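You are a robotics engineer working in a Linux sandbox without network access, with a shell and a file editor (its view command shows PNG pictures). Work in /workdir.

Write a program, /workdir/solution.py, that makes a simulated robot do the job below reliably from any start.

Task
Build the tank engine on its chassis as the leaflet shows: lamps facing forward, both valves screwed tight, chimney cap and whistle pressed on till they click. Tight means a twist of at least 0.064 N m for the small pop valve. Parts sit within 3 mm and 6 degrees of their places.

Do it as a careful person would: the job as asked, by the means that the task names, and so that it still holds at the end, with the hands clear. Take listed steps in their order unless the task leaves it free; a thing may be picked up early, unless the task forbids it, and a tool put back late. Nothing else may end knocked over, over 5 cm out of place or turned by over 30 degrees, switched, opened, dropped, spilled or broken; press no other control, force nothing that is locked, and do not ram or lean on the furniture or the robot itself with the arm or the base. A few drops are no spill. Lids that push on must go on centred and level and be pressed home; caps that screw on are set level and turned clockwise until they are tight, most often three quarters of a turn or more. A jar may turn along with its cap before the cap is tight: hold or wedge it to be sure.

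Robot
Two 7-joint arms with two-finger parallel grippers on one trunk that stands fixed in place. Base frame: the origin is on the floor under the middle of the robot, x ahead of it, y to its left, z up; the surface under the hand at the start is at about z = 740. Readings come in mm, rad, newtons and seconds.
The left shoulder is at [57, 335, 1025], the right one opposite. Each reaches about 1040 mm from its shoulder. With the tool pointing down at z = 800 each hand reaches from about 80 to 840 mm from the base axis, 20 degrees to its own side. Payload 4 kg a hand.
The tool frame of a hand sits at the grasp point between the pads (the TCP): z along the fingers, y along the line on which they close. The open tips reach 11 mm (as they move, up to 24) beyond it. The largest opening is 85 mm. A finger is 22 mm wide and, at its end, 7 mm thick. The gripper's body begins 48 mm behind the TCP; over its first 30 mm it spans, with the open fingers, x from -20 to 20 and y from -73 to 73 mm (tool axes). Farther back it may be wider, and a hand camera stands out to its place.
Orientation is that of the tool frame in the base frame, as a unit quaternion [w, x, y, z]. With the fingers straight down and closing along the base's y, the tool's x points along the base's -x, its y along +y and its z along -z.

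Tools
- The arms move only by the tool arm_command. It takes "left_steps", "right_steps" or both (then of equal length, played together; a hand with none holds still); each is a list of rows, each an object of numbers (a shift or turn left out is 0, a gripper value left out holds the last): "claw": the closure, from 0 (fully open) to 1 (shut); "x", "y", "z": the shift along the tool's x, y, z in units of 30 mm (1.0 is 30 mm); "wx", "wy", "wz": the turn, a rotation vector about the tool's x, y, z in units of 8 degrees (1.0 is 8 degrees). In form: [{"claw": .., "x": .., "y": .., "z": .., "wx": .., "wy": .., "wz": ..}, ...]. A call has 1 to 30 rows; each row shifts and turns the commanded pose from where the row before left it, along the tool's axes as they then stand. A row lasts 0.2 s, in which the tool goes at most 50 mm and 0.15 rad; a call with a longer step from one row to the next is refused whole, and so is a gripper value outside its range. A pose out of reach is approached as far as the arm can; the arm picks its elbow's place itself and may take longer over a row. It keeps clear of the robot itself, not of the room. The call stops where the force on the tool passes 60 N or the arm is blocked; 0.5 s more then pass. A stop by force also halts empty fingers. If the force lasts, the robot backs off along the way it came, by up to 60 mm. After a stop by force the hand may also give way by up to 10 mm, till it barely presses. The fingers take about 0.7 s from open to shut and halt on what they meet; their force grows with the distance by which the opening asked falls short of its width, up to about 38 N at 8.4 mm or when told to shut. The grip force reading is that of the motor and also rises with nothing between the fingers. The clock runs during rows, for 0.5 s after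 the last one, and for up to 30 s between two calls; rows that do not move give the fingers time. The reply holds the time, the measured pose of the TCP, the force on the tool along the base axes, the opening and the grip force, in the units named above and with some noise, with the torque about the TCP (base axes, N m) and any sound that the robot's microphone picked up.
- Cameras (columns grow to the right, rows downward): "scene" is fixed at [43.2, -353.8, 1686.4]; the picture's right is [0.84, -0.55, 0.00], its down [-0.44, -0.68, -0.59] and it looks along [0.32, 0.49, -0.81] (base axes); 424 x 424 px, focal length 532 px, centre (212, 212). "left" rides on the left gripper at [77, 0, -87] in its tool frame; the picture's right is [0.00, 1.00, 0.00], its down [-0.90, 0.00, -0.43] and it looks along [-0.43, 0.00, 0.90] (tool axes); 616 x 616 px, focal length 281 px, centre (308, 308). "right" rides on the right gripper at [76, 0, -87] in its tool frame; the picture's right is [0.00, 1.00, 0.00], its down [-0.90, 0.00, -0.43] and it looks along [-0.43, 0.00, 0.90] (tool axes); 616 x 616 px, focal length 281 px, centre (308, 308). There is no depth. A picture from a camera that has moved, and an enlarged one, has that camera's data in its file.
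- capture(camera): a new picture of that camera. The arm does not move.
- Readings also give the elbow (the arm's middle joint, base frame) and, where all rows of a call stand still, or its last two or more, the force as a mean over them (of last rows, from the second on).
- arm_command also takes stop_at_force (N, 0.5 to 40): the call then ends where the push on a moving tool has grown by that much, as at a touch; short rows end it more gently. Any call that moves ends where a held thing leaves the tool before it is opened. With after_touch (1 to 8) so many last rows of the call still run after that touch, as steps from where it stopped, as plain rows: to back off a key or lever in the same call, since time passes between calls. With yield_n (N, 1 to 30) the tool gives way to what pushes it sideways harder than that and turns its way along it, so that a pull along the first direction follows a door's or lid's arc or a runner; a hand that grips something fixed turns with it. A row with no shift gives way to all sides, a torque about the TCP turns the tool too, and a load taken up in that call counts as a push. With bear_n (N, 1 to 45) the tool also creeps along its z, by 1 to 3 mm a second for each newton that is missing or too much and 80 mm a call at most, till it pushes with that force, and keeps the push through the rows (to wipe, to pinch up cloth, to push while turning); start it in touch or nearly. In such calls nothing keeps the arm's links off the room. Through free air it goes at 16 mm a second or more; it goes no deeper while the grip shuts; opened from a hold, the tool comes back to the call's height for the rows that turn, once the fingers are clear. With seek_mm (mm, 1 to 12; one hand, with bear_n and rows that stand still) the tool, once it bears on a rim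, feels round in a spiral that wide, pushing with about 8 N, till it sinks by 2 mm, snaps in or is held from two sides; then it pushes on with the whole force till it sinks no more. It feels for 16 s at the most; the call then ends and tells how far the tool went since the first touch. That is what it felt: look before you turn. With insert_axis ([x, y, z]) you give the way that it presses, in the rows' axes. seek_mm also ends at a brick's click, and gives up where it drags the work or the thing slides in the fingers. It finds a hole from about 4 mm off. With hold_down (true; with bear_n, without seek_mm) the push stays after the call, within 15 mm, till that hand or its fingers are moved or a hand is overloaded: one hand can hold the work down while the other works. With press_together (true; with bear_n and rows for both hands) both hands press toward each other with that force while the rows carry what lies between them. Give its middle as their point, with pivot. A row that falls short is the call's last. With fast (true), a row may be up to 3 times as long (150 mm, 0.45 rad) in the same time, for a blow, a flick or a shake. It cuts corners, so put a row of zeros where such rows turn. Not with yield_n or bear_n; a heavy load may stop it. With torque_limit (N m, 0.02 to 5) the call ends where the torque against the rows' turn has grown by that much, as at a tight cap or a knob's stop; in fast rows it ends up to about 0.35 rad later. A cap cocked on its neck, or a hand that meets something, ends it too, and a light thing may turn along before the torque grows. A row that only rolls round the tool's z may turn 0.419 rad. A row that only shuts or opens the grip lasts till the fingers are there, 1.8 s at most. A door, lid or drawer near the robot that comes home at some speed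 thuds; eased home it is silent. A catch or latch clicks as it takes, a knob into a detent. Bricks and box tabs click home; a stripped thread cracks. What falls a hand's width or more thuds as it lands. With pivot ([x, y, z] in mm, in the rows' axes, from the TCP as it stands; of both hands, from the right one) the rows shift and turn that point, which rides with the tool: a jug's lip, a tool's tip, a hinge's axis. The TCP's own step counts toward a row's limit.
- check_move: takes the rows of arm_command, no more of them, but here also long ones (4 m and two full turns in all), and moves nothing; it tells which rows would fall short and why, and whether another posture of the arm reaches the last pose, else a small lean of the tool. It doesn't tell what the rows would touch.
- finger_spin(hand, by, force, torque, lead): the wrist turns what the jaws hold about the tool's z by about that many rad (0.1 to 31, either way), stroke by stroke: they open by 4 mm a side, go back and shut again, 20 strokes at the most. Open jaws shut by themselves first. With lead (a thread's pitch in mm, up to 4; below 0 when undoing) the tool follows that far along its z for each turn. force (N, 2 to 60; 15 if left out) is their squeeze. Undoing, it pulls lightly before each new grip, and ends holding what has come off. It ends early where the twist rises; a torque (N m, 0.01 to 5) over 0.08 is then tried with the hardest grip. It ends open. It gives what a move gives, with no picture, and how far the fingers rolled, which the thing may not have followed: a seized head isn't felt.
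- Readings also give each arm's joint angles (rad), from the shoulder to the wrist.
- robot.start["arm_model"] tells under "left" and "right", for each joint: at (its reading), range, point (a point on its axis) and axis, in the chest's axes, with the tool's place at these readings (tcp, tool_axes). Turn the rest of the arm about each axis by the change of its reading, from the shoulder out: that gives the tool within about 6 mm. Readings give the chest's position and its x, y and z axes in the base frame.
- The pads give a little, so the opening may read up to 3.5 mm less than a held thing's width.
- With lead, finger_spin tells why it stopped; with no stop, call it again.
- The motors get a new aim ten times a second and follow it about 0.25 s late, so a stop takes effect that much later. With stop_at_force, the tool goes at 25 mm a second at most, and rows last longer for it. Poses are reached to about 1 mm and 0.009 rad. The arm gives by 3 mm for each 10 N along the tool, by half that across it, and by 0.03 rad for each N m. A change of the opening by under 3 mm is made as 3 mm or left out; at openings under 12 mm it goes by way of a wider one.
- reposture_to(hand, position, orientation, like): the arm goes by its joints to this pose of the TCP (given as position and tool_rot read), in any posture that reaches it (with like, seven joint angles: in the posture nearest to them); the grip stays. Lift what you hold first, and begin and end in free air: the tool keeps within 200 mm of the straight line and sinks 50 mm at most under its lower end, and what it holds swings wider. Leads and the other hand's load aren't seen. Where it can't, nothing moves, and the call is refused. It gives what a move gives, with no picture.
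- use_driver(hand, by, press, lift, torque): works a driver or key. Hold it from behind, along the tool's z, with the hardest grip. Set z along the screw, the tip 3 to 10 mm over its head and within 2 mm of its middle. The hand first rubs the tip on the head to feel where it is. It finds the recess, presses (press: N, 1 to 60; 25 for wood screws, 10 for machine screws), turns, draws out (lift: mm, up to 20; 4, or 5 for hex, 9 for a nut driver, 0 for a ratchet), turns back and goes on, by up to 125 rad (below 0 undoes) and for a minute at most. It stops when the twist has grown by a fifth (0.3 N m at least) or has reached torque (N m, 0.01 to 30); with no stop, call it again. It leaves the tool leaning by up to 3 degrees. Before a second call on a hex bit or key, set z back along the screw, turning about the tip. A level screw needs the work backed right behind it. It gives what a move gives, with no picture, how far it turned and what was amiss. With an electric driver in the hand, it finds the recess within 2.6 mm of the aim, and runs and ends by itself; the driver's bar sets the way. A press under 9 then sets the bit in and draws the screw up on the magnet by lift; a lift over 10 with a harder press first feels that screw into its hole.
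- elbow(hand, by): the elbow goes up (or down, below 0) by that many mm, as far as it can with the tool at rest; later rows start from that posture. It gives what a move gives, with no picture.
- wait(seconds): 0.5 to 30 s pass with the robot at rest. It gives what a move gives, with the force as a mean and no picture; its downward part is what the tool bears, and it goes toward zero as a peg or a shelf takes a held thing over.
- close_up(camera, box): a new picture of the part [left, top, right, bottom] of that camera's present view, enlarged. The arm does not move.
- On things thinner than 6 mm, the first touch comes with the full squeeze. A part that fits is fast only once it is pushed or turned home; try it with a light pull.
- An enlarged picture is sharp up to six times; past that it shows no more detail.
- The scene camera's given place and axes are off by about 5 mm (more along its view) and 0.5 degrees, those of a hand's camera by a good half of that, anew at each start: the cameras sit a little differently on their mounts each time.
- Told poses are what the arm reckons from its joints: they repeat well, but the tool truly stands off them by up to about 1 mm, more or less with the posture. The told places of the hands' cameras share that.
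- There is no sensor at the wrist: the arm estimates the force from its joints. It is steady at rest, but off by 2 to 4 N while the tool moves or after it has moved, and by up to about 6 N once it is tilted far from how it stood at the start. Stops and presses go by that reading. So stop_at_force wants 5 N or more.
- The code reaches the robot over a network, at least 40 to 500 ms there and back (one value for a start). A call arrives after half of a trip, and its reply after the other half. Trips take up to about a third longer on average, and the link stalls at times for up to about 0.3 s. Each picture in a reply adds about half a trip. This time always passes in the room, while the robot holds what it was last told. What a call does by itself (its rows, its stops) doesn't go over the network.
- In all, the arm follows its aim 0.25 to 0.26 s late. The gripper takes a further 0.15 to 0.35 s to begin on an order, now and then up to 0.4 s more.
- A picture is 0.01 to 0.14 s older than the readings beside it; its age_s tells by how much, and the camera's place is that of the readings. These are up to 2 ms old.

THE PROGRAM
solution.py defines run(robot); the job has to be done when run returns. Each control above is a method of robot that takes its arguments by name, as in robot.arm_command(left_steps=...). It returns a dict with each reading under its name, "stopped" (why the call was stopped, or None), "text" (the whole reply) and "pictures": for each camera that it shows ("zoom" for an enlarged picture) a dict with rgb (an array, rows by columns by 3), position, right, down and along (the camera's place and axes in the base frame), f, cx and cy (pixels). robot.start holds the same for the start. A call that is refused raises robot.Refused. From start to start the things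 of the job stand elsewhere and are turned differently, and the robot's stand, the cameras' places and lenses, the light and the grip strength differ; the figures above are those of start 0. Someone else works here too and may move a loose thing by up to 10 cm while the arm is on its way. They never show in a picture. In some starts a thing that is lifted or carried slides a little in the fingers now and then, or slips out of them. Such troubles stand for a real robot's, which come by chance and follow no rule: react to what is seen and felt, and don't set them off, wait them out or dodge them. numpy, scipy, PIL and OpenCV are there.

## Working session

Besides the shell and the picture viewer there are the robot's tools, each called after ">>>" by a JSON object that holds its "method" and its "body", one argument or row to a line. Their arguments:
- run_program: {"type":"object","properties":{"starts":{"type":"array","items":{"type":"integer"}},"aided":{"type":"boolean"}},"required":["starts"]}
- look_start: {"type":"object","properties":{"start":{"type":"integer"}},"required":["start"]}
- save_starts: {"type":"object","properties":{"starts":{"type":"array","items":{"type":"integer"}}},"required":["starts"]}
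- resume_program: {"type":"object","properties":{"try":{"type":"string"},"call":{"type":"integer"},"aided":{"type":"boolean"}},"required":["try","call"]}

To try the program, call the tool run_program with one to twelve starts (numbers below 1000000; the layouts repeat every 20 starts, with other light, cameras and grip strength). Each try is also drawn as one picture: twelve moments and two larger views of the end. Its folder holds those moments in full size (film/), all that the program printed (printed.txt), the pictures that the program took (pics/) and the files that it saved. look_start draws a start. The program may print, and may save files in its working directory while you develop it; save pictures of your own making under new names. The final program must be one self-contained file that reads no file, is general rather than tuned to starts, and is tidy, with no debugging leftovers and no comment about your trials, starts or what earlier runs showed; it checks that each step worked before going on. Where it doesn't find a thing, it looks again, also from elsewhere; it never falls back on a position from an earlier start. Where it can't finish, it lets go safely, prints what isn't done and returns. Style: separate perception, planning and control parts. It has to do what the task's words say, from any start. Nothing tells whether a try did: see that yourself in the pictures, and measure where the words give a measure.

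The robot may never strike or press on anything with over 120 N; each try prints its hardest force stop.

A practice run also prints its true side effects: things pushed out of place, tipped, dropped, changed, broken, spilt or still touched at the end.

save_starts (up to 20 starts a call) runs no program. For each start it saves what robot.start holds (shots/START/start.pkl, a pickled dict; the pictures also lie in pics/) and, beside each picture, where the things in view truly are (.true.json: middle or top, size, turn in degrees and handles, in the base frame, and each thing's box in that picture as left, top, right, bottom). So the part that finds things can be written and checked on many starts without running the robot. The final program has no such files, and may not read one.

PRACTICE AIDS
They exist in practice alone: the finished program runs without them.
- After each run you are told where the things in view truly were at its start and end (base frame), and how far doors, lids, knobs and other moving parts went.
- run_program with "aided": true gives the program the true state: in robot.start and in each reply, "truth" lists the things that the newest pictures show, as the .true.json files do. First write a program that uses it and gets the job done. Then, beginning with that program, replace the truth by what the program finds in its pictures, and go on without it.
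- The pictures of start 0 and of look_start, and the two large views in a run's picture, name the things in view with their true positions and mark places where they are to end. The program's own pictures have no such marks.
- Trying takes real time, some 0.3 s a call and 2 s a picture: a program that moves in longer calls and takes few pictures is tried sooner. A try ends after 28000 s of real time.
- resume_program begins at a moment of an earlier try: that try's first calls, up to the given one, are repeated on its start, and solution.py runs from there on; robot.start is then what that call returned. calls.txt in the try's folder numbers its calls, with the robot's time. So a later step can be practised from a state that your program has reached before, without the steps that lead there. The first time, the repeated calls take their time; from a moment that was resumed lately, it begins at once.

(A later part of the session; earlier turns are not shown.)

```bash
cd /workdir; cat src/c1_edges.py src/c2_search.py
```

```text
# ======================================================================================
# Perception
# ======================================================================================

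class View:
    """A picture with its camera. `mount` is the measured correction to the camera's told place."""

    def __init__(self, picture, mount=None, blockers=()):
        self.rgb = np.ascontiguousarray(picture['rgb'][..., :3])
        self.f, self.centre = float(picture['f']), np.array([picture['cx'], picture['cy']], float)
        axes = np.array([picture['right'], picture['down'], picture['along']], float).T
        self.told = pose(Rotation.from_matrix(axes).as_matrix(), picture['position'])
        self.blockers = list(blockers)
        self.size = np.array(self.rgb.shape[1::-1])
        self.cache = {}
        self.set_mount(np.eye(4) if mount is None else mount)

    def set_mount(self, mount):
        self.mount, self.pose = mount, self.told @ mount
        self.eye, self.axes = self.pose[:3, 3], self.pose[:3, :3]

    def project(self, points):
        """Pixels and depths of points."""
        local = (np.asarray(points, float) - self.eye) @ self.axes
        depth = np.maximum(local[..., 2], 1.0)
        return self.centre + self.f * local[..., :2] / depth[..., None], depth

    def rays(self, pixels):
        flat = (np.asarray(pixels, float) - self.centre) / self.f
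        return np.concatenate([flat, np.ones(flat.shape[:-1] + (1,))], -1) @ self.axes.T

    def on_level(self, pixels, z):
        rays = self.rays(pixels)
        return self.eye + rays * ((z - self.eye[2]) / np.minimum(rays[..., 2], -1e-3))[..., None]

    def within(self, pixels, margin=2):
        return ((pixels > margin) & (pixels < self.size - margin)).all(-1)

    def cast(self, mesh, T, rays):
        return mesh.cast(apply(inverse(T), self.eye), rays @ T[:3, :3])

    def hidden(self, points, others, slack=1.0):
        """Which points lie behind the fingers or behind one of the other (mesh, pose) pairs."""
        rays = points - self.eye
        limit = 1 - slack / np.linalg.norm(rays, axis=1)
        hidden = np.zeros(len(points), bool)
        for mesh, T in itertools.chain(self.blockers, others):
            hidden |= self.cast(mesh, T, rays)[0] < limit
        return hidden

    def smoothed(self, sigma):
        key = round(2 * math.log2(sigma))
        if key not in self.cache:
            self.cache[key] = cv2.GaussianBlur(np.log(self.rgb.astype(np.float32) + 25), (0, 0), 2 ** (key / 2))
        return self.cache[key]


def sample(image, pixels):
    """Image values at an (n, m, 2) array of pixel positions."""
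    grid = (pixels - 0.5).astype(np.float32)
    return cv2.remap(image, grid[..., 0], grid[..., 1], cv2.INTER_LINEAR, borderMode=cv2.BORDER_REPLICATE)


Edges = namedtuple('Edges', 'view points pixels normals scale outline edge along offsets strengths')


def expected_edges(view, mesh, T, others=(), count=260):
    """Points on the edges of a mesh that the view should show, with their image normals."""
    eye = apply(inverse(T), view.eye)
    first, second = mesh.facing(eye)[mesh.sides].T
    rough = (mesh.colours[mesh.sides] == ROUGH).T
    shown = np.flatnonzero(((first != second) | (first & second & mesh.sharp)) & ~(rough[0] & rough[1]))
    ends, depths = view.project(apply(T, mesh.ends[shown]))
    lengths = np.linalg.norm(ends[:, 1] - ends[:, 0], axis=1) * (depths.min(1) > 20)
    total = np.concatenate([[0], np.cumsum(np.minimum(lengths, 2000))])
    marks = np.arange(0.5, min(count * 8, total[-1] / 2)) * max(total[-1] / (count * 8), 2)
    index = np.minimum(np.searchsorted(total, marks) - 1, len(shown) - 1)
    along = (marks - total[index]) / np.maximum(total[index + 1] - total[index], 1e-9)
    edge = shown[index]
    points = mesh.ends[edge, 0] + along[:, None] * (mesh.ends[edge, 1] - mesh.ends[edge, 0])
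    pixels, depths = view.project(apply(T, points))
    keep = np.flatnonzero(view.within(pixels, 4))
    keep = keep[::max(1, round(len(keep) / (2 * count)))]
    if len(keep):
        keep = keep[~view.hidden(apply(T, points[keep]), [(mesh, T)], 0.4)]
    if len(keep):
        keep = keep[~view.hidden(apply(T, points[keep]), others, 2.0)]
    tangents = unit(ends[index[keep], 1] - ends[index[keep], 0])
    normals = np.stack([tangents[:, 1], -tangents[:, 0]], 1)
    outline = (first != second)[edge[keep]]
    return Edges(view, points[keep], pixels[keep], normals, view.f / depths[keep], outline, edge[keep], along[keep],
                 None, None)


def measured_edges(edges, reach):
    """Looks to both sides of each expected point, `reach` mm far, for the three best changes of colour."""
    step = max(reach * float(np.median(edges.scale)) / 12, 0.6)
    ticks = np.arange(-14, 15) * step
    line = edges.pixels[:, None] + ticks[None, :, None] * edges.normals[:, None]
    tangents = edges.normals[:, None, ::-1] * [-1, 1]
    image = edges.view.smoothed(max(0.7, 0.7 * step))
    profile = sum(sample(image, line + tangents * k * max(step, 1.5)) for k in (-1, 0, 1)) / 3
    change = profile[:, 2:] - profile[:, :-2]
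    grey = change.mean(2, keepdims=True)
    slope = np.linalg.norm(grey + 2 * (change - grey), axis=2)
    before, here, after = slope[:, :-2], slope[:, 1:-1], slope[:, 2:]
    peaks = np.where((here > before) & (here >= after), here, 0)
    offsets = ticks[2:-2] + step * 0.5 * (before - after) / np.minimum(before - 2 * here + after, -1e-6)
    best = np.argsort(-peaks, 1)[:, :3]
    peaks, offsets = np.take_along_axis(peaks, best, 1), np.take_along_axis(offsets, best, 1)
    strengths = peaks ** 2 / (peaks ** 2 + 0.08 ** 2) * np.sqrt(peaks / np.maximum(peaks[:, :1], 1e-6))
    return edges._replace(offsets=np.where(peaks > 0, offsets, 1e3), strengths=strengths)


def edge_errors(edges, T, spread):
    """How far each point is from the edge that it is taken to belong to (mm), with weight and gradient."""
    view, points = edges.view, apply(T, edges.points)
    pixels, depths = view.project(points)
    gone = ((pixels - edges.pixels) * edges.normals).sum(1)
    errors = (edges.offsets - gone[:, None]) / edges.scale[:, None]
    spread = np.maximum(spread, 0.7 / edges.scale)[:, None]
    odds = edges.strengths * np.exp(-0.5 * np.minimum((errors / spread) ** 2, 50))
    shares = odds / (odds.sum(1, keepdims=True) + 0.2)
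    weights = shares.sum(1)
    lean = ((pixels - view.centre) * edges.normals).sum(1) / view.f
    gradient = np.column_stack([edges.normals, -lean]) @ view.axes.T * (view.f / depths / edges.scale)[:, None]
    support = odds.max(1)
    return (shares * errors).sum(1) / np.maximum(weights, 1e-9), weights, gradient, points, support


Fit = namedtuple('Fit', 'pose support shown')


def looseness(T, shifts, turns, axes=np.eye(3), pivot=None):
    """The information matrix of a pose that is known to so many mm along, and degrees about, the given axes."""
    lever = np.zeros(3) if pivot is None else pivot - T[:3, 3]
    change = np.block([[axes.T, axes.T @ np.cross(np.eye(3), lever).T], [np.zeros((3, 3)), axes.T]])
    sigmas = np.concatenate([np.broadcast_to(shifts, 3), np.radians(np.broadcast_to(turns, 3))])
    return change.T @ np.diag(sigmas ** -2.0) @ change


def fit(mesh, start, views, known, others=(), reaches=(4, 2, 1), mount=None):
    """The pose near `start` at which the edges of a mesh lie on those in the views.

    `known` tells how well the start is known. With `mount`, the camera's mount is found as well and
    set in the views. The result tells what share of the edges was found, and on how many points.
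    """
    T, supports = start, []
    for reach in reaches:
        expected = [expected_edges(view, mesh, T, others) for view in views]
        found = [measured_edges(edges, reach) for edges in expected if len(edges.points) >= 8]
        for spread in np.geomspace(0.6 * reach, 0.22 * reach, 5):
            normal, right, supports = np.zeros((12, 12)), np.zeros(12), []
            normal[:6, :6], right[:6] = known, -known @ difference(T, start)
            normal[6:, 6:] = looseness(np.eye(4), 3.0, 0.4) * (1e12 if mount is None else 1)
            right[6:] = 0 if mount is None else -normal[6:, 6:] @ difference(mount, np.eye(4))
            for edges in found:
                errors, weights, gradient, points, support = edge_errors(edges, T, spread)
                axes = edges.view.told[:3, :3]
                slopes = np.hstack([gradient, np.cross(points - T[:3, 3], gradient),
                                    -gradient @ axes, -np.cross(points - edges.view.eye, gradient) @ axes])
                weights = weights * 40 / max(len(errors), 150) / np.maximum(max(0.3, spread), 0.7 / edges.scale) ** 2
                normal += slopes.T @ (slopes * weights[:, None])
                right += slopes.T @ (weights * errors)
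                supports.append(support)
            step = np.linalg.solve(normal, right)
            T = nudged(T, step[:6])
            if mount is not None:
                mount = nudged(mount, step[6:])
                for view in views:
                    view.set_mount(mount)
    supports = np.concatenate(supports + [[]])
    return Fit(T, float(supports.sum() / max(len(supports), 1)), len(supports))


# The range of each material in brightness, red over green and green over blue: logarithms, against the board's wood.
NEUTRAL = (-0.19, -0.05), (-0.36, -0.17)
PALETTE = [
    (WOOD, (-0.55, 0.25), (-0.05, 0.06), (-0.10, 0.13)),
    (TABLE, (-0.30, 0.25), *NEUTRAL),
    (GREEN, (-2.2, 0.3), (-1.5, -0.2), (-0.2, 0.6)),
    (BLACK, (-3.0, -0.4), (-0.18, 0.0), (-0.36, -0.08)),
    (BRASS, (-1.3, 0.6), (-0.06, 0.27), (0.24, 1.3)),
    (BRASS, (0.28, 0.9), (-0.14, 0.1), (-0.2, 0.3)),
    (COPPER, (-1.5, 0.3), (0.2, 0.8), (0.0, 0.5)),
    (WHITE, (-0.15, 0.8), *NEUTRAL),
    (RED, (-2.2, -0.3), (0.5, 1.8), (-0.3, 0.4)),
    (GREY, (-1.1, -0.2), *NEUTRAL),
    (STEEL, (-0.7, 0.9), *NEUTRAL),
    (BEECH, (-0.7, 0.05), (0.09, 0.22), (-0.03, 0.2)),
    (BROWN, (-2.0, -0.55), (0.04, 0.3), (-0.17, 0.1)),
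    (PAPER, (0.0, 0.8), (-0.15, -0.02), (-0.3, -0.12)),
    (ROUGH, (-3.0, -0.4), (-0.2, 0.3), (-0.36, 0.1)),
]
SOFTNESS = (0.12, 0.04, 0.07)


def likeness(rgb, wood_at):
    """For each material, how well each pixel fits it, from 0 to 1. Colours count against the wood seen in a mask."""
    red, green, blue = np.log(rgb.astype(np.float32) + 12).transpose(2, 0, 1)
    features = green, red - green, green - blue
    warm = wood_at & (abs(features[1] - 0.13) < 0.09) & (abs(features[2] - 0.29) < 0.16) & (green > 4.4)
    wood = [np.median(f[warm]) for f in features] if warm.sum() > 300 else (5.15, 0.13, 0.29)
    layers = np.zeros((ROUGH + 1,) + green.shape, np.float32)
    for material, *ranges in PALETTE:
        match = 1
        for values, middle, (low, high), soft in zip(features, wood, ranges, SOFTNESS):
            beyond = abs(values - np.float32(middle + (low + high) / 2)) - (high - low) / 2
            match = match * np.clip(1 - beyond / soft, 0, 1)
        layers[material] = np.maximum(layers[material], match)
    return layers


class Evidence:
    """The colours of a view, at half its size, beside what the things known so far would show there."""

    def __init__(self, view, things):
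        self.view, self.size = view, view.size // 2
        self.rays = view.rays(np.moveaxis(np.indices(self.size[::-1])[::-1], 0, -1).reshape(-1, 2) * 2 + 1.0)
        self.depth = (TABLE_TOP - view.eye[2]) / np.minimum(self.rays[:, 2], -1e-3)
        self.shown = np.full(len(self.rays), TABLE)
        self.open = np.ones(len(self.rays), bool)
        for mesh, T in view.blockers:
            self.open &= view.cast(mesh, T, self.rays)[1] < 0
        self.layers = self.explained = None
        self.add(*things)
        wood_at = (self.shown == WOOD) if things else self.open
        self.layers = likeness(cv2.resize(view.rgb, tuple(self.size), interpolation=cv2.INTER_AREA), wood_at.reshape(self.size[::-1]))
        self.layers = self.layers.reshape(ROUGH + 1, -1)

    def add(self, *things):
        for mesh, T in (thing.body for thing in things):
            reach, face = self.view.cast(mesh, T, self.rays)
            nearer = reach < self.depth
            self.depth[nearer], self.shown[nearer], self.explained = reach[nearer], mesh.colours[face[nearer]], None

    def gains(self, points, materials):
        """How much better its material fits each point's pixel than what is known to be there; and whether it is in sight."""
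        if self.explained is None:
            self.explained = np.zeros(len(self.rays), np.float32)
            for material in np.unique(self.shown):
                near = cv2.dilate((self.shown == material).astype(np.uint8).reshape(self.size[::-1]), np.ones((3, 3), np.uint8))
                self.explained = np.maximum(self.explained, self.layers[material] * near.ravel())
        pixels, depths = self.view.project(points)
        cells = np.clip(pixels / 2, 0, self.size - 1).astype(np.int32)
        index = cells[..., 1] * self.size[0] + cells[..., 0]
        seen = self.view.within(pixels, 0) & self.open[index] & (depths < self.depth[index] + 4)
        return (self.layers[materials, index] - self.explained[index]) * seen, seen


Template = namedtuple('Template', 'points normals materials outer area')


@lru_cache(maxsize=None)
def template(kind):
    """Points on a part, about its middle, in random order. They favour what is seen from all round, and rare materials."""
    mesh, random, hits = kind.mesh, np.random.default_rng(0), []
    for way in unit(random.normal(size=(60, 3))):
        eye = mesh.middle + 20 * mesh.radius * way
        aims = random.uniform(-1, 1, (300, 2)) @ swing(Z, way)[:3, :2].T * mesh.radius + mesh.middle
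        reach, face = mesh.cast(eye, aims - eye)
        hits.append(np.column_stack([eye + (aims - eye)[face >= 0] * reach[face >= 0, None] - mesh.middle, face[face >= 0]]))
    hits = np.concatenate(hits)
    materials = mesh.colours[hits[:, 3].astype(int)]
    odds = np.bincount(materials)[materials] ** -0.4
    chosen = hits[random.choice(len(hits), 600, replace=False, p=odds / odds.sum())]
    points, faces = chosen[:, :3], chosen[:, 3].astype(int)
    normals = mesh.normals[faces]
    outer = (points * normals).sum(1) > (normals @ (mesh.corners - mesh.middle).T).max(1) - 3.5
    return Template(points, normals, mesh.colours[faces], outer, 16 * mesh.radius ** 2 * len(hits) / (60 * 300))


def colour_scores(kind, turns, middles, evidence, count, strict=1.0):
    """For parts in many poses: the area (mm2) in a view that their colours explain anew, and that as a share of it all.

    The same colours just outside a part's outline count against it, as far as the score is strict.
    """
    points, normals, materials, outer = (values[:count] for values in template(kind)[:4])
    total, weight, views = np.zeros((3, len(turns)))
    for item in evidence:
        pixels, depths = item.view.project(middles)
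        near = np.flatnonzero(item.view.within(pixels, -0.5 * kind.mesh.radius * item.view.f / depths[:, None]))
        toward = np.einsum('ni,nij->nj', unit(item.view.eye - middles[near]), turns[near]) @ normals.T
        facing, grazing = np.maximum(toward, 0), (1 - abs(toward)) ** 2 * outer
        (inside, seen), (outside, _) = (item.gains(middles[near, None] + spots @ turns[near].transpose(0, 2, 1), materials)
                                        for spots in (points, points + normals * (4 + 0.08 * kind.mesh.radius)))
        halo = (np.maximum(outside, 0) * grazing).sum(1) / np.maximum(grazing.sum(1), 1e-6)
        total[near] += ((inside - 0.7 * strict * halo[:, None] * seen) * facing).sum(1)
        weight[near] += (seen * facing).sum(1)
        views[near] += (seen * facing).sum(1) / np.maximum(facing.sum(1), 1e-6)
    return total / np.maximum(views, 1) * template(kind).area / len(points), total / np.maximum(weight, 0.1 * len(points))


@lru_cache(maxsize=None)
def rests(kind):
    """The turns in which a part can lie on a level surface. The one in which it is laid out comes first."""
    sides = [turn(axis, 90) @ turn(Z, 30 * (kind is VALVE)) for axis in {0: [Y], 1: [Y, -Y, X, -X], 2: [Y, X]}[kind.folds]]
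    ends = [np.eye(4), turn(X, 180)] * kind.standing
    return np.array(sides + ends if kind is WHISTLE else ends + sides)[:, :3, :3]


def apart(kind, turns, middles, other_turn, other_middle):
    """Roughly how far the ends of parts in these poses are from those of another."""
    sideways = [np.linalg.norm(turns[..., 0] - sign * other_turn[:, 0], axis=-1) for sign in (1, -1)]
    spun = {0: 0, 1: sideways[0], 2: np.minimum(*sideways)}[kind.folds]
    swung = np.linalg.norm(turns[..., 2] - other_turn[:, 2], axis=-1)
    return np.linalg.norm(middles - other_middle, axis=-1) + 0.7 * kind.mesh.radius * np.maximum(swung, spun)


def colour_candidates(kind, evidence, scene, zone, tumbled, count):
    """The poses in a zone (x0, y0, x1, y1) that the colours speak most for, by rounds of random trials near the best.

    A part that has tumbled may lie in any way and on top of other things.
    """
    random, mesh = np.random.default_rng(len(evidence)), kind.mesh
    feet = np.concatenate([template(kind).points[:30], mesh.corners[::len(mesh.corners) // 30 + 1] - mesh.middle])
    terrain = scene.heights().at if tumbled else scene.ground

    def random_turns(n):
        lying = rests(kind)[random.integers(len(rests(kind)) if tumbled else 1, size=n)]
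        level = Rotation.from_rotvec(random.uniform(0, 2 * np.pi, (n, 1)) * Z).as_matrix() @ lying
        return np.where(random.random((n, 1, 1)) < 0.4 * tumbled, Rotation.random(n, random).as_matrix(), level)

    n = int(np.clip((zone[2] - zone[0]) * (zone[3] - zone[1]) / (3 if tumbled else 0.7 * min(mesh.radius, 30)), 3000, 32000))
    turns = random_turns(n)
    middles = np.column_stack([random.uniform(zone[:2], zone[2:], (n, 2)), random.choice([0.0, 2000.0], n)])
    for spread, keep in [(0.5, 60), (0.35, 45), (0.22, 32), (0.13, 24), (0.08, 18), (0.04, 14), (0, count)]:
        reach = feet @ turns.transpose(0, 2, 1)
        low, high = ((level(reach + middles[:, None]) - reach[..., 2]).max(1) for level in (scene.ground, terrain))
        middles[:, 2] = np.clip(middles[:, 2], low, np.maximum(low, high))
        scores = colour_scores(kind, turns, middles, evidence, 36 if len(turns) == n else 100 if spread > 0.15 else 220, 1 - 1.7 * spread)[0]
        scores[((middles[:, :2] < zone[:2]) | (middles[:, :2] > zone[2:])).any(1)] = 0
        if not tumbled:
            tilt = np.degrees(np.arccos(np.clip(turns[:, 2] @ rests(kind)[0, 2], -1, 1)))
            scores[tilt > np.where(abs(scene.inset(middles)) < mesh.radius, min(35, 700 / mesh.radius), 0.1)] = 0
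        best = []
        while len(best) < keep and scores.max() > 0.01 * template(kind).area:
            best.append(scores.argmax())
            scores[apart(kind, turns, middles, turns[best[-1]], middles[best[-1]]) < 0.55 * mesh.radius] = 0
            scores[np.linalg.norm(middles - middles[best[-1]], axis=1) < mesh.radius] *= 0.93 if tumbled else 0.75
        if not spread or not best:
            return [pose(turns[i], middles[i] - turns[i] @ mesh.middle) for i in best]
        parents = np.repeat(best, 50)
        noise = random.normal(size=(len(parents), 6)) * spread * random.random((len(parents), 1))
        noise[:, 3:5] *= random.random((len(parents), 1)) < 0.35
        noise[:, 5] += np.pi / 2 * random.integers(4, size=len(parents)) * (random.random(len(parents)) < 0.15)
        noise[::50] = 0
        middles = middles[parents] + noise[:, :3] * min(mesh.radius, 60)
        turns = Rotation.from_rotvec(noise[:, 3:] * [1.5, 1.5, 1]).as_matrix() @ turns[parents]
        fresh = (random.random(len(parents)) < spread) & (np.arange(len(parents)) % 50 > 0)
        turns[fresh] = random_turns(len(parents))[fresh]


def levelled(kind, T, scene, tolerance):
    """The pose of a part that lies flat on the board or on the table within so many degrees of T, or None."""
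    ups = rests(kind)[:, 2]
    up = ups[np.argmax(ups @ T[2, :3])]
    if kind.folds == 0 and abs(up[2]) < 0.5:
        up = unit(T[2, :3] * [1, 1, 0])
        if kind is VALVE:
            up = apply(turn(Z, 30 + 60 * round((math.degrees(math.atan2(up[1], up[0])) - 30) / 60)), X)
    middle = apply(T, kind.mesh.middle)
    result = shift(*middle) @ swing(T[:3, :3] @ up, Z) @ shift(*-middle) @ T
    corners = apply(result, kind.mesh.corners)
    rise = scene.ground(middle) - (result[2, 3] if up[2] > 0.9 else corners[:, 2].min())
    flat = abs(T[2, :3] @ up) > math.cos(math.radians(tolerance)) or kind is VALVE and abs(T[2, 2]) < math.sin(math.radians(tolerance))
    return shift(z=rise) @ result if flat and abs(rise) < 0.3 * tolerance else None


def with_symmetry(kind, T, known):
    """Adds that a round part's turn about its own axis is of no concern."""
    return known + looseness(T, 1e3, (1e3, 1e3, 0.1), T[:3, :3]) if kind.folds == 0 and kind is not VALVE else known


def lying_loose(kind, T, slack, level):
    """How well a part's pose is known if it may be so many mm off, and if it lies level on the ground or not."""
    rise, tilt = (0.4, 0.3) if level else (0.6 * slack, 2 * slack)
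    return with_symmetry(kind, T, looseness(T, (slack, slack, rise), (tilt, tilt, 3 * slack), pivot=apply(T, kind.mesh.middle)))


Sighting = namedtuple('Sighting', 'thing support gain merit')


def sighted(kind, T, evidence, scene):
    """A candidate, fitted to the edges and judged by them and by its colours."""
    middle, radius = apply(T, kind.mesh.middle), kind.mesh.radius
    near = sorted(evidence, key=lambda item: np.linalg.norm(item.view.project(middle)[0] - item.view.size / 2))[:4]
    views = [item.view for item in near if item.view.within(item.view.project(middle)[0], -radius)]
    others = [(mesh, U) for mesh, U in scene.bodies() if np.linalg.norm(apply(U, mesh.middle) - middle) < mesh.radius + radius + 50]
    reaches = (9, 5, 3, 1.8) if radius > 40 else (4, 2.5, 1.5)
    flat, found = levelled(kind, T, scene, 16), []
    if flat is not None:
        found.append(fit(kind.mesh, flat, views, lying_loose(kind, flat, reaches[0], True), others, reaches))
    if flat is None or found[0].support < 0.55 and scene.inset(middle) < radius:
        free = fit(kind.mesh, T, views, lying_loose(kind, T, reaches[0], False), others, reaches[:1] + reaches)
        found.append(free._replace(support=0.93 * free.support))
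    best = max(found, key=lambda result: result.support)
    gain = float(colour_scores(kind, best.pose[None, :3, :3], apply(best.pose, kind.mesh.middle)[None], near, 1000)[1][0])
    support = best.support * min(1, best.shown / 60)
    return Sighting(Thing(kind, best.pose), support, gain, support + 0.5 * gain)


def look_alikes(kind, T, tumbled):
    """The same part turned about its middle in the ways that leave its outline much as it is."""
    size, middle, result = kind.mesh.high - kind.mesh.low, kind.mesh.middle, []
    for R in Rotation.create_group('O').as_matrix():
        other = T @ shift(*middle) @ pose(R) @ shift(*-middle)
        same = [apart(kind, U[:3, :3], middle, other[:3, :3], middle) < 1 for U in [T] + result]
        stays = abs(other[2, 2] - T[2, 2]) < 0.3 and (kind.folds == 0 or other[2, :3] @ T[2, :3] > 0.9)
        if not any(same) and (abs(abs(R) @ size - size) < 0.3 * size).all() and (tumbled or stays):
            result.append(other)
    return result


def overlap(first, second):
    """Whether two things would take up the same room."""
    small, large = sorted((first, second), key=lambda thing: thing.kind.mesh.radius)
    mesh = small.kind.mesh
    inner = apply(inverse(large.pose) @ small.pose, mesh.middle + 0.7 * template(small.kind).points[:200])
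    return ((inner > large.kind.mesh.low) & (inner < large.kind.mesh.high)).all(1).mean() > 0.25


def find_things(scene, views, wanted, zone, tumbled=False, bars=(0.72, 0.55)):
    """Looks for the wanted kinds, the large ones and the sure ones first, and adds what it finds to the scene."""
    evidence = [Evidence(view, [scene.board] * bool(scene.board) + scene.things) for view in views]
    wanted, found = list(wanted), []
    for bar in bars:
        for kind in sorted(set(wanted), key=lambda kind: (-template(kind).area, kind.name)):
            count = 10 if tumbled else 4 + 2 * wanted.count(kind) + 4 * (bar < bars[0])
            sightings = [sighted(kind, T, evidence, scene) for T in colour_candidates(kind, evidence, scene, zone, tumbled, count)]
            for sighting in sorted(sightings, key=lambda sighting: -sighting.merit):
                if kind not in wanted or sighting.merit < bar - 0.15 or any(overlap(sighting.thing, other) for other in found):
                    continue
                rivals = [sighted(kind, T, evidence, scene) for T in look_alikes(kind, sighting.thing.pose, tumbled)]
                thing, _, _, merit = max([sighting] + rivals, key=lambda sighting: sighting.merit)
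                if merit > bar:
                    wanted.remove(kind)
                    found.append(thing)
                    scene.things.append(thing)
                    for item in evidence:
                        item.add(thing)
    return found


def find_board(views, chassis):
    """The board under the chassis: first where wood ends all round its outline, then by its edges."""
    evidence = [Evidence(view, []) for view in views]
    corners = rectangle(*BOARD.mesh.high)
    outline = np.concatenate([np.linspace(a, b, 25) for a, b in zip(corners, np.roll(corners, 1, 0))])
    middles = np.stack(np.meshgrid(np.arange(-70, 71, 7), np.arange(-105, 106, 7), [0]), -1).reshape(-1, 1, 3)
    middles = middles + [*chassis.pose[:2, 3], TABLE_TOP]
    trials = []
    for yaw in np.arange(-12, 12.1, 1.5):
        inside, outside = (apply(turn(Z, yaw), outline + margin * outline / BOARD.mesh.high * [1, 1, 0]) + middles
                           for margin in (-8, 8))
        scores = sum((np.maximum(item.gains(inside, WOOD)[0], 0) * item.gains(outside, TABLE)[1]
                      * (1 - np.maximum(item.gains(outside, WOOD)[0], 0))).sum(1) for item in evidence)
        trials.append((scores.max(), shift(*middles[scores.argmax(), 0]) @ turn(Z, yaw)))
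    T = max(trials, key=lambda trial: trial[0])[1]
    return Thing(BOARD, fit(BOARD.mesh, T, views, looseness(T, (8, 8, 0.2), (0.02, 0.02, 1.5)), [chassis.body], (14, 8, 4, 2)).pose)
```

```bash
cd /workdir; cat src/d_planning.py
```

```text
# ======================================================================================
# Planning
# ======================================================================================

SHOULDERS = {'left': np.array([57.0, 335.0, 1025.0]), 'right': np.array([57.0, -335.0, 1025.0])}
UPPER_ARM, FOREARM, WRIST_TO_TCP = 421.0, 314.0, 309.4
CAMERA_SPOT = np.array([77.0, 0.0, -87.0])
PLAY = 4.0          # room at each side of a part between the fingers when they are set to take or leave it
STOPOVER_COST = 25.0
HOVER = 30.0        # a held part is measured this far above the first touch with its place


def arm_shape(side, tools):
    """For an array of tool poses: the reach to the wrist, the bend of the wrist and the roll of the last joint."""
    outward = 1 if side == 'left' else -1
    line = tools[..., :3, 3] - WRIST_TO_TCP * tools[..., :3, 2] - SHOULDERS[side]
    reach, way = np.linalg.norm(line, axis=-1), unit(line)
    along = np.minimum((reach ** 2 + UPPER_ARM ** 2 - FOREARM ** 2) / (2 * reach), UPPER_ARM - 1)
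    swivel = np.radians(np.clip(14 - 0.5 * outward * np.degrees(np.arctan2(way[..., 1], way[..., 0])), 0, 45))[..., None]
    across = unit(np.cross(Z, way))
    lift = np.cos(swivel) * np.cross(way, across) + np.sin(swivel) * outward * across
    forearm = unit(line - along[..., None] * way - np.sqrt(UPPER_ARM ** 2 - along ** 2)[..., None] * lift)
    x, y, z = np.moveaxis(np.einsum('...i,...ij->...j', forearm, tools[..., :3, :3]), -1, 0)
    return reach, np.degrees(np.arccos(np.clip(z, -1, 1))), np.degrees(np.arctan2(-y, x))


def strain(side, tools):
    """A cost for how awkward tool poses are for an arm; infinite where it surely cannot take them."""
    reach, bend, roll = arm_shape(side, tools)
    lean = np.degrees(np.arccos(np.clip(-tools[..., 2, 2], -1, 1)))
    cost = 0.15 * lean + 0.25 * np.maximum(lean - 45, 0) + 0.02 * abs(roll) + 0.5 * np.maximum(abs(roll) - 140, 0) \
        + 0.4 * np.maximum(reach - 670, 0) + 0.2 * np.maximum(330 - reach, 0) \
        + 1.0 * np.maximum(bend - 100, 0) + 1.0 * np.maximum(35 - bend, 0)
    return np.where((reach > 722) | (reach < 270) | (bend > 115) | (bend < 15) | (lean > 92) | (abs(roll) > 168), np.inf, cost)


def tool_pose(position, yaw, lean=0.0):
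    """The tool pointing down, turned by yaw, and leaning about its y so that the camera comes over the TCP."""
    return shift(*position) @ turn(Z, yaw) @ DOWN @ turn(Y, -lean)


def viewpoint(spot, heading, slant, distance):
    """The tool pose at which the camera is so far from a spot and looks at it along the tool, slanting toward the heading."""
    return tool_pose(spot, heading, slant) @ shift(*(-CAMERA_SPOT - Z * distance))


def blend(start, end, fractions, long_way=False):
    """Poses between two: the tool's z swings straight, while it turns about the vertical the short or the long way."""
    tilts = [rotation_vector(swing(-Z, T[:3, 2])[:3, :3]) for T in (start, end)]
    yaws = [yaw_of(swing(T[:3, 2], -Z) @ T @ DOWN) for T in (start, end)]
    change = (yaws[1] - yaws[0] + 180) % 360 - 180
    change -= 360 * np.sign(change) * long_way
    t = np.asarray(fractions, float)[:, None]
    turns = Rotation.from_rotvec(tilts[0] * (1 - t) + tilts[1] * t) * Rotation.from_rotvec(np.radians(yaws[0] + change * t) * Z)
    return np.array([pose(R @ DOWN[:3, :3], p) for R, p in zip(turns.as_matrix(), start[:3, 3] * (1 - t) + end[:3, 3] * t)])


@lru_cache(maxsize=None)
def hand_planes(inner, outer):
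    """The planes of one finger's pieces and of the hand's body, as an array of pieces by six sides by (normal, offset)."""
    pieces, planes = hand_pieces(inner, outer), []
    for skin in pieces[:3] + pieces[6:]:
        mesh = Mesh(skin)
        planes.append(np.column_stack([mesh.normals, mesh.offsets])[[0, 4, 5, 6, 7, 8]])
    return np.array(planes, np.float32)


@lru_cache(maxsize=None)
def hand_mesh(inner, outer):
    return Mesh(*hand_pieces(inner, outer))


@lru_cache(maxsize=None)
def hand_corners(width):
    """The corners of the hand as it opens from a part of this width, each with a one appended."""
    corners = hand_mesh(width, opening(width)).corners
    corners = corners[ConvexHull(corners).vertices]
    return np.column_stack([corners, np.ones(len(corners))])


def clearance(points, tool, inner, outer):
    """The room between the hand and the nearest of the points, up to 6 mm; below zero if one lies inside."""
    local = (points - tool[:3, 3].astype(np.float32)) @ tool[:3, :3].astype(np.float32)
    local[:, 1] = abs(local[:, 1])
    local = local[(local[:, 2] < 31) & (local[:, 1] < 80) & ((abs(local[:, 0]) < 26) | (local[:, 2] < -44))]
    if not len(local):
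        return 6.0
    planes = hand_planes(inner, outer)
    gaps = planes[..., :3].reshape(-1, 3) @ local.T - planes[..., 3].reshape(-1, 1)
    return min(6.0, float(gaps.reshape(len(planes), 6, -1).max(1).min()))


def cloud(bodies, centre, overhangs=True):
    """Points on the bodies round a centre, closer together near it. What lies under an overhang counts as taken."""
    points = [np.zeros((0, 3))]
    for mesh, T in bodies:
        for spacing, low, high in [(2.0, 0, 55), (5.0, 55, 330)]:
            if np.linalg.norm(apply(T, mesh.middle) - centre) < mesh.radius + high and (mesh.radius < 230 or low):
                spots, faces = mesh.surface(spacing)
                spots = apply(T, spots[mesh.normals[faces] @ T[2, :3] > -0.9])
                distance = np.linalg.norm(spots - centre, axis=1)
                points.append(spots[(distance < high) & ((distance >= low) | (mesh.radius >= 230))])
    points = np.concatenate(points)
    if overhangs and len(points):
        cells = np.floor(points[:, :2] / 3).astype(int) @ [1, 4096]
        order = np.argsort(-points[:, 2])
        tops = points[order[np.unique(cells[order], return_index=True)[1]]]
        points = np.concatenate([points] + [tops - Z * drop for drop in (15, 30, 45, 62, 80)])
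    return points[points[:, 2] > centre[2] - 70].astype(np.float32)


class Scene:
    """What stands where."""

    def __init__(self):
        self.board = self.chassis = None
        self.things = []
        self.refused = []       # (side, tool pose) that turned out to be out of reach

    def bodies(self, *without):
        return [thing.body for thing in self.things if thing not in without]

    def loose(self, kind):
        return [thing for thing in self.things if thing.kind is kind and thing.seat is None]

    def holder(self, name):
        """The thing that has been put on the seat of this name."""
        return self.chassis if name == 'chassis' else next((t for t in self.things if t.seat and t.seat.name == name), None)

    def place_of(self, seat):
        return self.holder(seat.on).pose @ shift(*seat.at)

    def inset(self, points):
        """How far points lie inside the board's outline."""
        if self.board is None:
            return np.full(points.shape[:-1], np.inf)
        local = (points[..., :2] - self.board.pose[:2, 3]) @ self.board.pose[:2, :2]
        return (BOARD.mesh.high[:2] - abs(local)).min(-1)

    def ground(self, points):
        return np.where(self.inset(points) > 0, BOARD_TOP, TABLE_TOP)

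    def rim(self):
        """Points along the board's upper edge."""
        corners = apply(self.board.pose, rectangle(*BOARD.mesh.high))
        return np.concatenate([np.linspace(a, b, 400) for a, b in zip(corners, np.roll(corners, 1, 0))])

    def heights(self, *without, margin=0):
        return HeightMap(self, self.bodies(*without), margin)


class HeightMap:
    """The height of whatever stands at or near each spot. Well off the board there are other people's things."""
    CELL, CORNER, SHAPE = 4.0, np.array([-200.0, -900.0]), (330, 480)

    def __init__(self, scene, bodies, margin):
        spots = self.spots()
        if scene.board is None:
            self.cells = np.full(self.SHAPE, TABLE_TOP + 200, np.float32)
        else:
            beyond = abs(spots[..., 1] - scene.board.pose[1, 3]) - BOARD.mesh.high[1]
            self.cells = (scene.ground(spots) + np.where(beyond > 75, 80, 0)).astype(np.float32)
        for mesh, T in bodies:
            points = apply(T, mesh.surface(4.0)[0])
            np.maximum.at(self.cells, self.index(points), points[:, 2])
        size = 2 * round(margin / self.CELL) + 3
        self.cells = cv2.dilate(self.cells, cv2.getStructuringElement(cv2.MORPH_ELLIPSE, (size, size)))

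    def spots(self):
        return self.CORNER + self.CELL * (np.moveaxis(np.indices(self.SHAPE), 0, -1) + 0.5)

    def index(self, points):
        cells = np.clip((points[..., :2] - self.CORNER) / self.CELL, 0, np.array(self.SHAPE) - 1).astype(int)
        return cells[..., 0], cells[..., 1]

    def at(self, points):
        return self.cells[self.index(points)]

    def lift_for(self, points, tools, room):
        """How far each tool pose must rise for the points, given in the tool frame, to pass with so much room."""
        placed = np.einsum('nij,mj->nmi', tools[:, :3, :3], points) + tools[:, None, :3, 3]
        return np.maximum((self.at(placed) + room - placed[..., 2]).max(1), 0)


def hand_points(gap):
    return hand_mesh(round(gap), round(gap)).surface(14.0)[0]


def route(side, start, end, roll, heights, points):
    """Ways for the tool from start to end, as lists of legs: straight up, across over everything, straight down.

    The way on which the last joint, now at `roll`, keeps further from its stops comes first.
    """
    ways = []
    for long_way in (False, True):
        fractions = np.linspace(0, 1, 41)
        path = blend(start, end, fractions, long_way)
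        lifts = heights.lift_for(points, path, 16)
        level = path[:, 2, 3] + lifts
        top = level.argmax()
        level = np.concatenate([np.maximum.accumulate(level[:top]), np.maximum.accumulate(level[top:][::-1])[::-1]])
        sloped = np.maximum(level[None] - 0.7 * np.linalg.norm(path[:, None, :2, 3] - path[None, :, :2, 3], axis=2), 0)
        path[:, 2, 3] = sloped.max(1)
        rolls = np.unwrap(arm_shape(side, path)[2], period=360)
        rolls += 360 * round((roll - rolls[0]) / 360)
        ways.append((abs(rolls[-1]), [[path[0]], list(path[1:]), [end]]))
    return [legs for _, legs in sorted(ways, key=lambda way: way[0])]


Grips = namedtuple('Grips', 'poses widths costs')


@lru_cache(maxsize=None)
def grips(kind):
    """The ways to hold a part, as tool poses in its frame, with a cost for how poorly each holds."""
    found = []
    for pinch in kind.pinches:
        axis, half = np.eye(3)[pinch.axis], np.array(pinch.half, float) * (1 - np.eye(3)[pinch.axis])
        ticks = [np.linspace(-h, h, int(min(h * 1.4, 40)) * 2 + 1) for h in half]
        patch = np.stack(np.meshgrid(*ticks), -1).reshape(-1, 3) + pinch.middle
        size = min(2 * np.linalg.norm(half), 16)
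        signs = (1, -1) if kind.folds == 1 or pinch.axis == 2 else (1,)
        leans = [0] if kind.folds == 0 and pinch.axis == 2 else range(0, 360, 15)
        for sign, lean in itertools.product(signs, leans):
            z = apply(turn(axis, lean), X if pinch.axis == 2 else -Z)
            axes = np.column_stack([np.cross(sign * axis, z), sign * axis, z])
            flat = (patch - pinch.middle) @ axes
            span = flat[:, 0].max() + 8
            for aside in np.linspace(-span, span, 2 * min(int(span / 2.5), 9) + 1):
                column = np.flatnonzero(abs(flat[:, 0] - aside) <= 10.5)
                for bite in (3, 4.5, 6, 8, 10, 12.5, 15, 18, 22, 27) if len(column) else ():
                    tip = flat[column, 2].min() + bite
                    held = column[flat[column, 2] <= tip]
                    inset = np.minimum(tip - flat[held, 2], 11 - abs(flat[held, 0] - aside)).max()
                    extent = np.linalg.norm(np.ptp(flat[held], axis=0))
                    lever = (patch[held].mean(0) - kind.mesh.middle) * [1, 1, 0.15]
                    cost = pinch.penalty + 0.9 * max(size - extent, 0) + 3 * max(7 - inset, 0) + 0.3 * np.linalg.norm(lever) \
                        + 0.1 * abs(bite - 15) + 0.2 * max(abs(aside) - span + 16, 0) * (abs(aside) > 1)
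                    origin = pinch.middle + axes @ [aside, 0, tip - finger_tip(pinch.width)]
                    if inset >= 2.5:
                        found.append((pose(axes, origin), round(pinch.width, 1), cost))
    return Grips(*map(np.array, zip(*found)))


def spins(kind, step=15):
    """The turns about its z after which a part is as it was."""
    return np.array([turn(Z, angle) for angle in range(0, 360, 360 // kind.folds if kind.folds else step)])


def nearest_match(kind, T, place):
    """The pose that is as good as the place for this kind of part and needs the least turn from T."""
    if kind.folds == 0:
        return pose(swing(T[:3, 2], place[:3, 2])[:3, :3] @ T[:3, :3], place[:3, 3])
    return max(place @ spins(kind), key=lambda match: np.trace(match[:3, :3].T @ T[:3, :3]))


def opening(width, play=PLAY):
    return min(round(width + 2 * play, 1), FULL_GAP)


Hold = namedtuple('Hold', 'cost tool play')


class Site:
    """A pose at which a thing is to be taken or left, with what is in the hand's way there."""

    def __init__(self, scene, thing, T, ignored=()):
        self.scene, self.thing, self.kind, self.ignored = scene, thing, thing.kind, ignored
        self.pose, self.poses = T, T @ spins(thing.kind)
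        self.centre = apply(T, self.kind.mesh.middle)
        self.floors = {}

    @cached_property
    def others(self):
        rim = self.scene.rim()
        return np.concatenate([cloud(self.scene.bodies(self.thing, *self.ignored), self.centre),
                               rim[np.linalg.norm(rim - self.centre, axis=1) < 200].astype(np.float32)])

    @cached_property
    def own(self):
        return [cloud([(self.kind.mesh, self.pose)], self.centre, overhangs) for overhangs in (False, True)]

    def floor_costs(self, side):
        """For each grip and each turn of the part, the share of the cost that is quick to reckon."""
        if side not in self.floors:
            options = grips(self.kind)
            upward = np.einsum('sj,gjk->gsk', self.poses[:, 2], options.poses)
            lowest = np.zeros(upward.shape[:2])
            for width in np.unique(options.widths):
                rows = options.widths == width
                lowest[rows] = (upward[rows] @ hand_corners(width).T).min(-1)
            ground = TABLE_TOP if self.scene.inset(self.centre) < 50 else BOARD_TOP
            rows, columns = np.nonzero((upward[..., 2] < 0.035) & (lowest > ground + 0.9))
            tools = self.poses[columns] @ options.poses[rows]
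            costs = strain(side, tools)
            for other_side, tool in self.scene.refused:
                if other_side == side and np.linalg.norm(tool[:3, 3] - self.centre) < self.kind.mesh.radius + 30:
                    costs[np.einsum('nij,ij->n', tools[:, :3, :3], tool[:3, :3]) > 2.8] = np.inf
            self.floors[side] = np.full(lowest.shape, np.inf)
            self.floors[side][rows, columns] = costs
        return self.floors[side]

    def blind(self, tool):
        """Whether something stands between the camera, raised for a look, and the part's foot."""
        eye, foot = apply(tool, CAMERA_SPOT) + Z * (HOVER + 8), self.centre - Z * 0.2 * self.kind.mesh.high[2]
        way, offsets = unit(eye - foot), self.others[::3] - foot
        along = offsets @ way
        beside = np.linalg.norm(offsets - along[:, None] * way, axis=1)
        return bool(((beside < 5) & (along > self.kind.mesh.radius * 0.7) & (along < np.linalg.norm(eye - foot))
                     & (np.linalg.norm(offsets[:, :2], axis=1) > 14)).any())

    def headroom(self, tool, width):
        """The room between the hand and the board or the table."""
        corners = hand_corners(width) @ tool[:3].T
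        return (corners[:, 2] - self.scene.ground(corners)).min()

    def best_hold(self, grip, width, floor, limit=np.inf):
        """The cheapest turn of the part for this grip, or None."""
        best = None
        for index in np.argsort(floor):
            if floor[index] >= limit:
                break
            tool = self.poses[index] @ grip
            headroom = self.headroom(tool, width)
            for play, extra in [(PLAY, 0), (2.5, 4)] if headroom > 0.9 else ():
                room = clearance(self.others, tool, width, opening(width, play))
                cost = floor[index] + extra + 3.5 * max(4.5 - room, 0) ** 1.5 + 3 * max(2.5 - headroom, 0)
                if room > 0.7 and cost < limit and clearance(self.own[1], tool, *[opening(width, play)] * 2) > 0.7:
                    cost += 12 * self.blind(tool)
                    if cost < limit:
                        best, limit = Hold(cost, tool, play), cost
                if room > 3 or room < -2:
                    break
        return best

    def fits(self, grip, width):
        """Whether the shut fingers meet the part with their pads alone."""
        return clearance(self.own[0], self.pose @ grip, width + 1.5, width + 1.5) > -0.1


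Move = namedtuple('Move', 'cost thing side width take leave target')


def lower_bounds(source, target, side):
    return grips(source.kind).costs + source.floor_costs(side).min(1) + target.floor_costs(side).min(1)


def best_move(source, target, limit=150.0, budget=1200):
    """The cheapest way for one of the arms to take a part at one site and leave it at another, or None."""
    options, best = grips(source.kind), None
    queue = [(bound, side, i) for side in SHOULDERS for i, bound in enumerate(lower_bounds(source, target, side)) if bound < limit]
    queue.sort()
    thinned = queue[:budget // 2] + queue[budget // 2::max(1, 2 * len(queue) // budget)]
    for bound, side, i in thinned:
        if bound >= limit - 1:
            break
        grip, width = options.poses[i], options.widths[i]
        here, there = source.floor_costs(side)[i], target.floor_costs(side)[i]
        take = source.best_hold(grip, width, here, limit - options.costs[i] - there.min())
        leave = take and source.fits(grip, width) and target.best_hold(grip, width, there, limit - options.costs[i] - take.cost)
        if leave:
            limit = options.costs[i] + take.cost + leave.cost
            best = Move(limit, source.thing, side, width, take, leave, target)
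    return best


def free_spots(scene, thing, count=3):
    """Roomy spots on the board, well apart, that are not far from the thing or from the engine."""
    heights = scene.heights(thing)
    spots = heights.spots()
    room = cv2.distanceTransform((heights.cells < BOARD_TOP + 1).astype(np.uint8), cv2.DIST_L2, 5) * heights.CELL
    radius = np.linalg.norm(thing.kind.mesh.high[:2] - thing.kind.mesh.middle[:2])
    worth = np.minimum(room - radius, 60) - 0.03 * (np.linalg.norm(spots - thing.middle[:2], axis=-1)
                                                    + np.linalg.norm(spots - scene.chassis.middle[:2], axis=-1))
    worth[(room < radius + 8) | (scene.inset(spots) < radius + 25)] = -np.inf
    result = []
    while len(result) < count and np.isfinite(worth.max()):
        result.append(spots[np.unravel_index(worth.argmax(), worth.shape)])
        worth[np.linalg.norm(spots - result[-1], axis=-1) < 90] = -np.inf
    return result


def stopovers(scene, thing):
    """Sites at which a thing could be set down on its way: upright, or lying as it does or on another side."""
    kind = thing.kind
    upright = kind.standing and thing.pose[2, 2] > 0.8
    for spot in free_spots(scene, thing):
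        for R in [np.eye(3)] if upright else rests(kind):
            if R[2, 2] > -0.5:
                T = pose(R, -R @ kind.mesh.middle)
                T[2, 3] -= T[2, 3] if R[2, 2] > 0.5 else apply(T, kind.mesh.corners)[:, 2].min()
                span = 360 if R[2, 2] < 0.5 else 360 // kind.folds if kind.folds else 1
                for yaw in range(0, span, 45):
                    yield Site(scene, thing, shift(*spot, BOARD_TOP) @ turn(Z, yaw) @ T)


def next_move(scene, seat):
    """What to do next toward filling a seat: a move there, or to a stopover, or of a neighbour that is in the way."""
    best, limit = None, 150.0
    pairs = [(Site(scene, thing, thing.pose), Site(scene, thing, scene.place_of(seat))) for thing in scene.loose(seat.kind)]
    for source, target in pairs:
        move = best_move(source, target, limit)
        if move:
            best, limit = move, move.cost
    for source, target in pairs if limit > STOPOVER_COST + 20 else ():
        bounds = [(sum(min(lower_bounds(a, b, side).min() for side in SHOULDERS) for a, b in [(source, site), (site, target)]), site)
                  for site in stopovers(scene, source.thing)]
        for bound, site in sorted(bounds, key=lambda pair: pair[0])[:8]:
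            toll = STOPOVER_COST * (1 + source.thing.stopovers)
            second = bound + toll < limit and best_move(site, target, limit - toll, 400)
            first = second and best_move(source, site, limit - toll - second.cost, 800)
            if first:
                best, limit = first, first.cost + second.cost + toll
    return best
```

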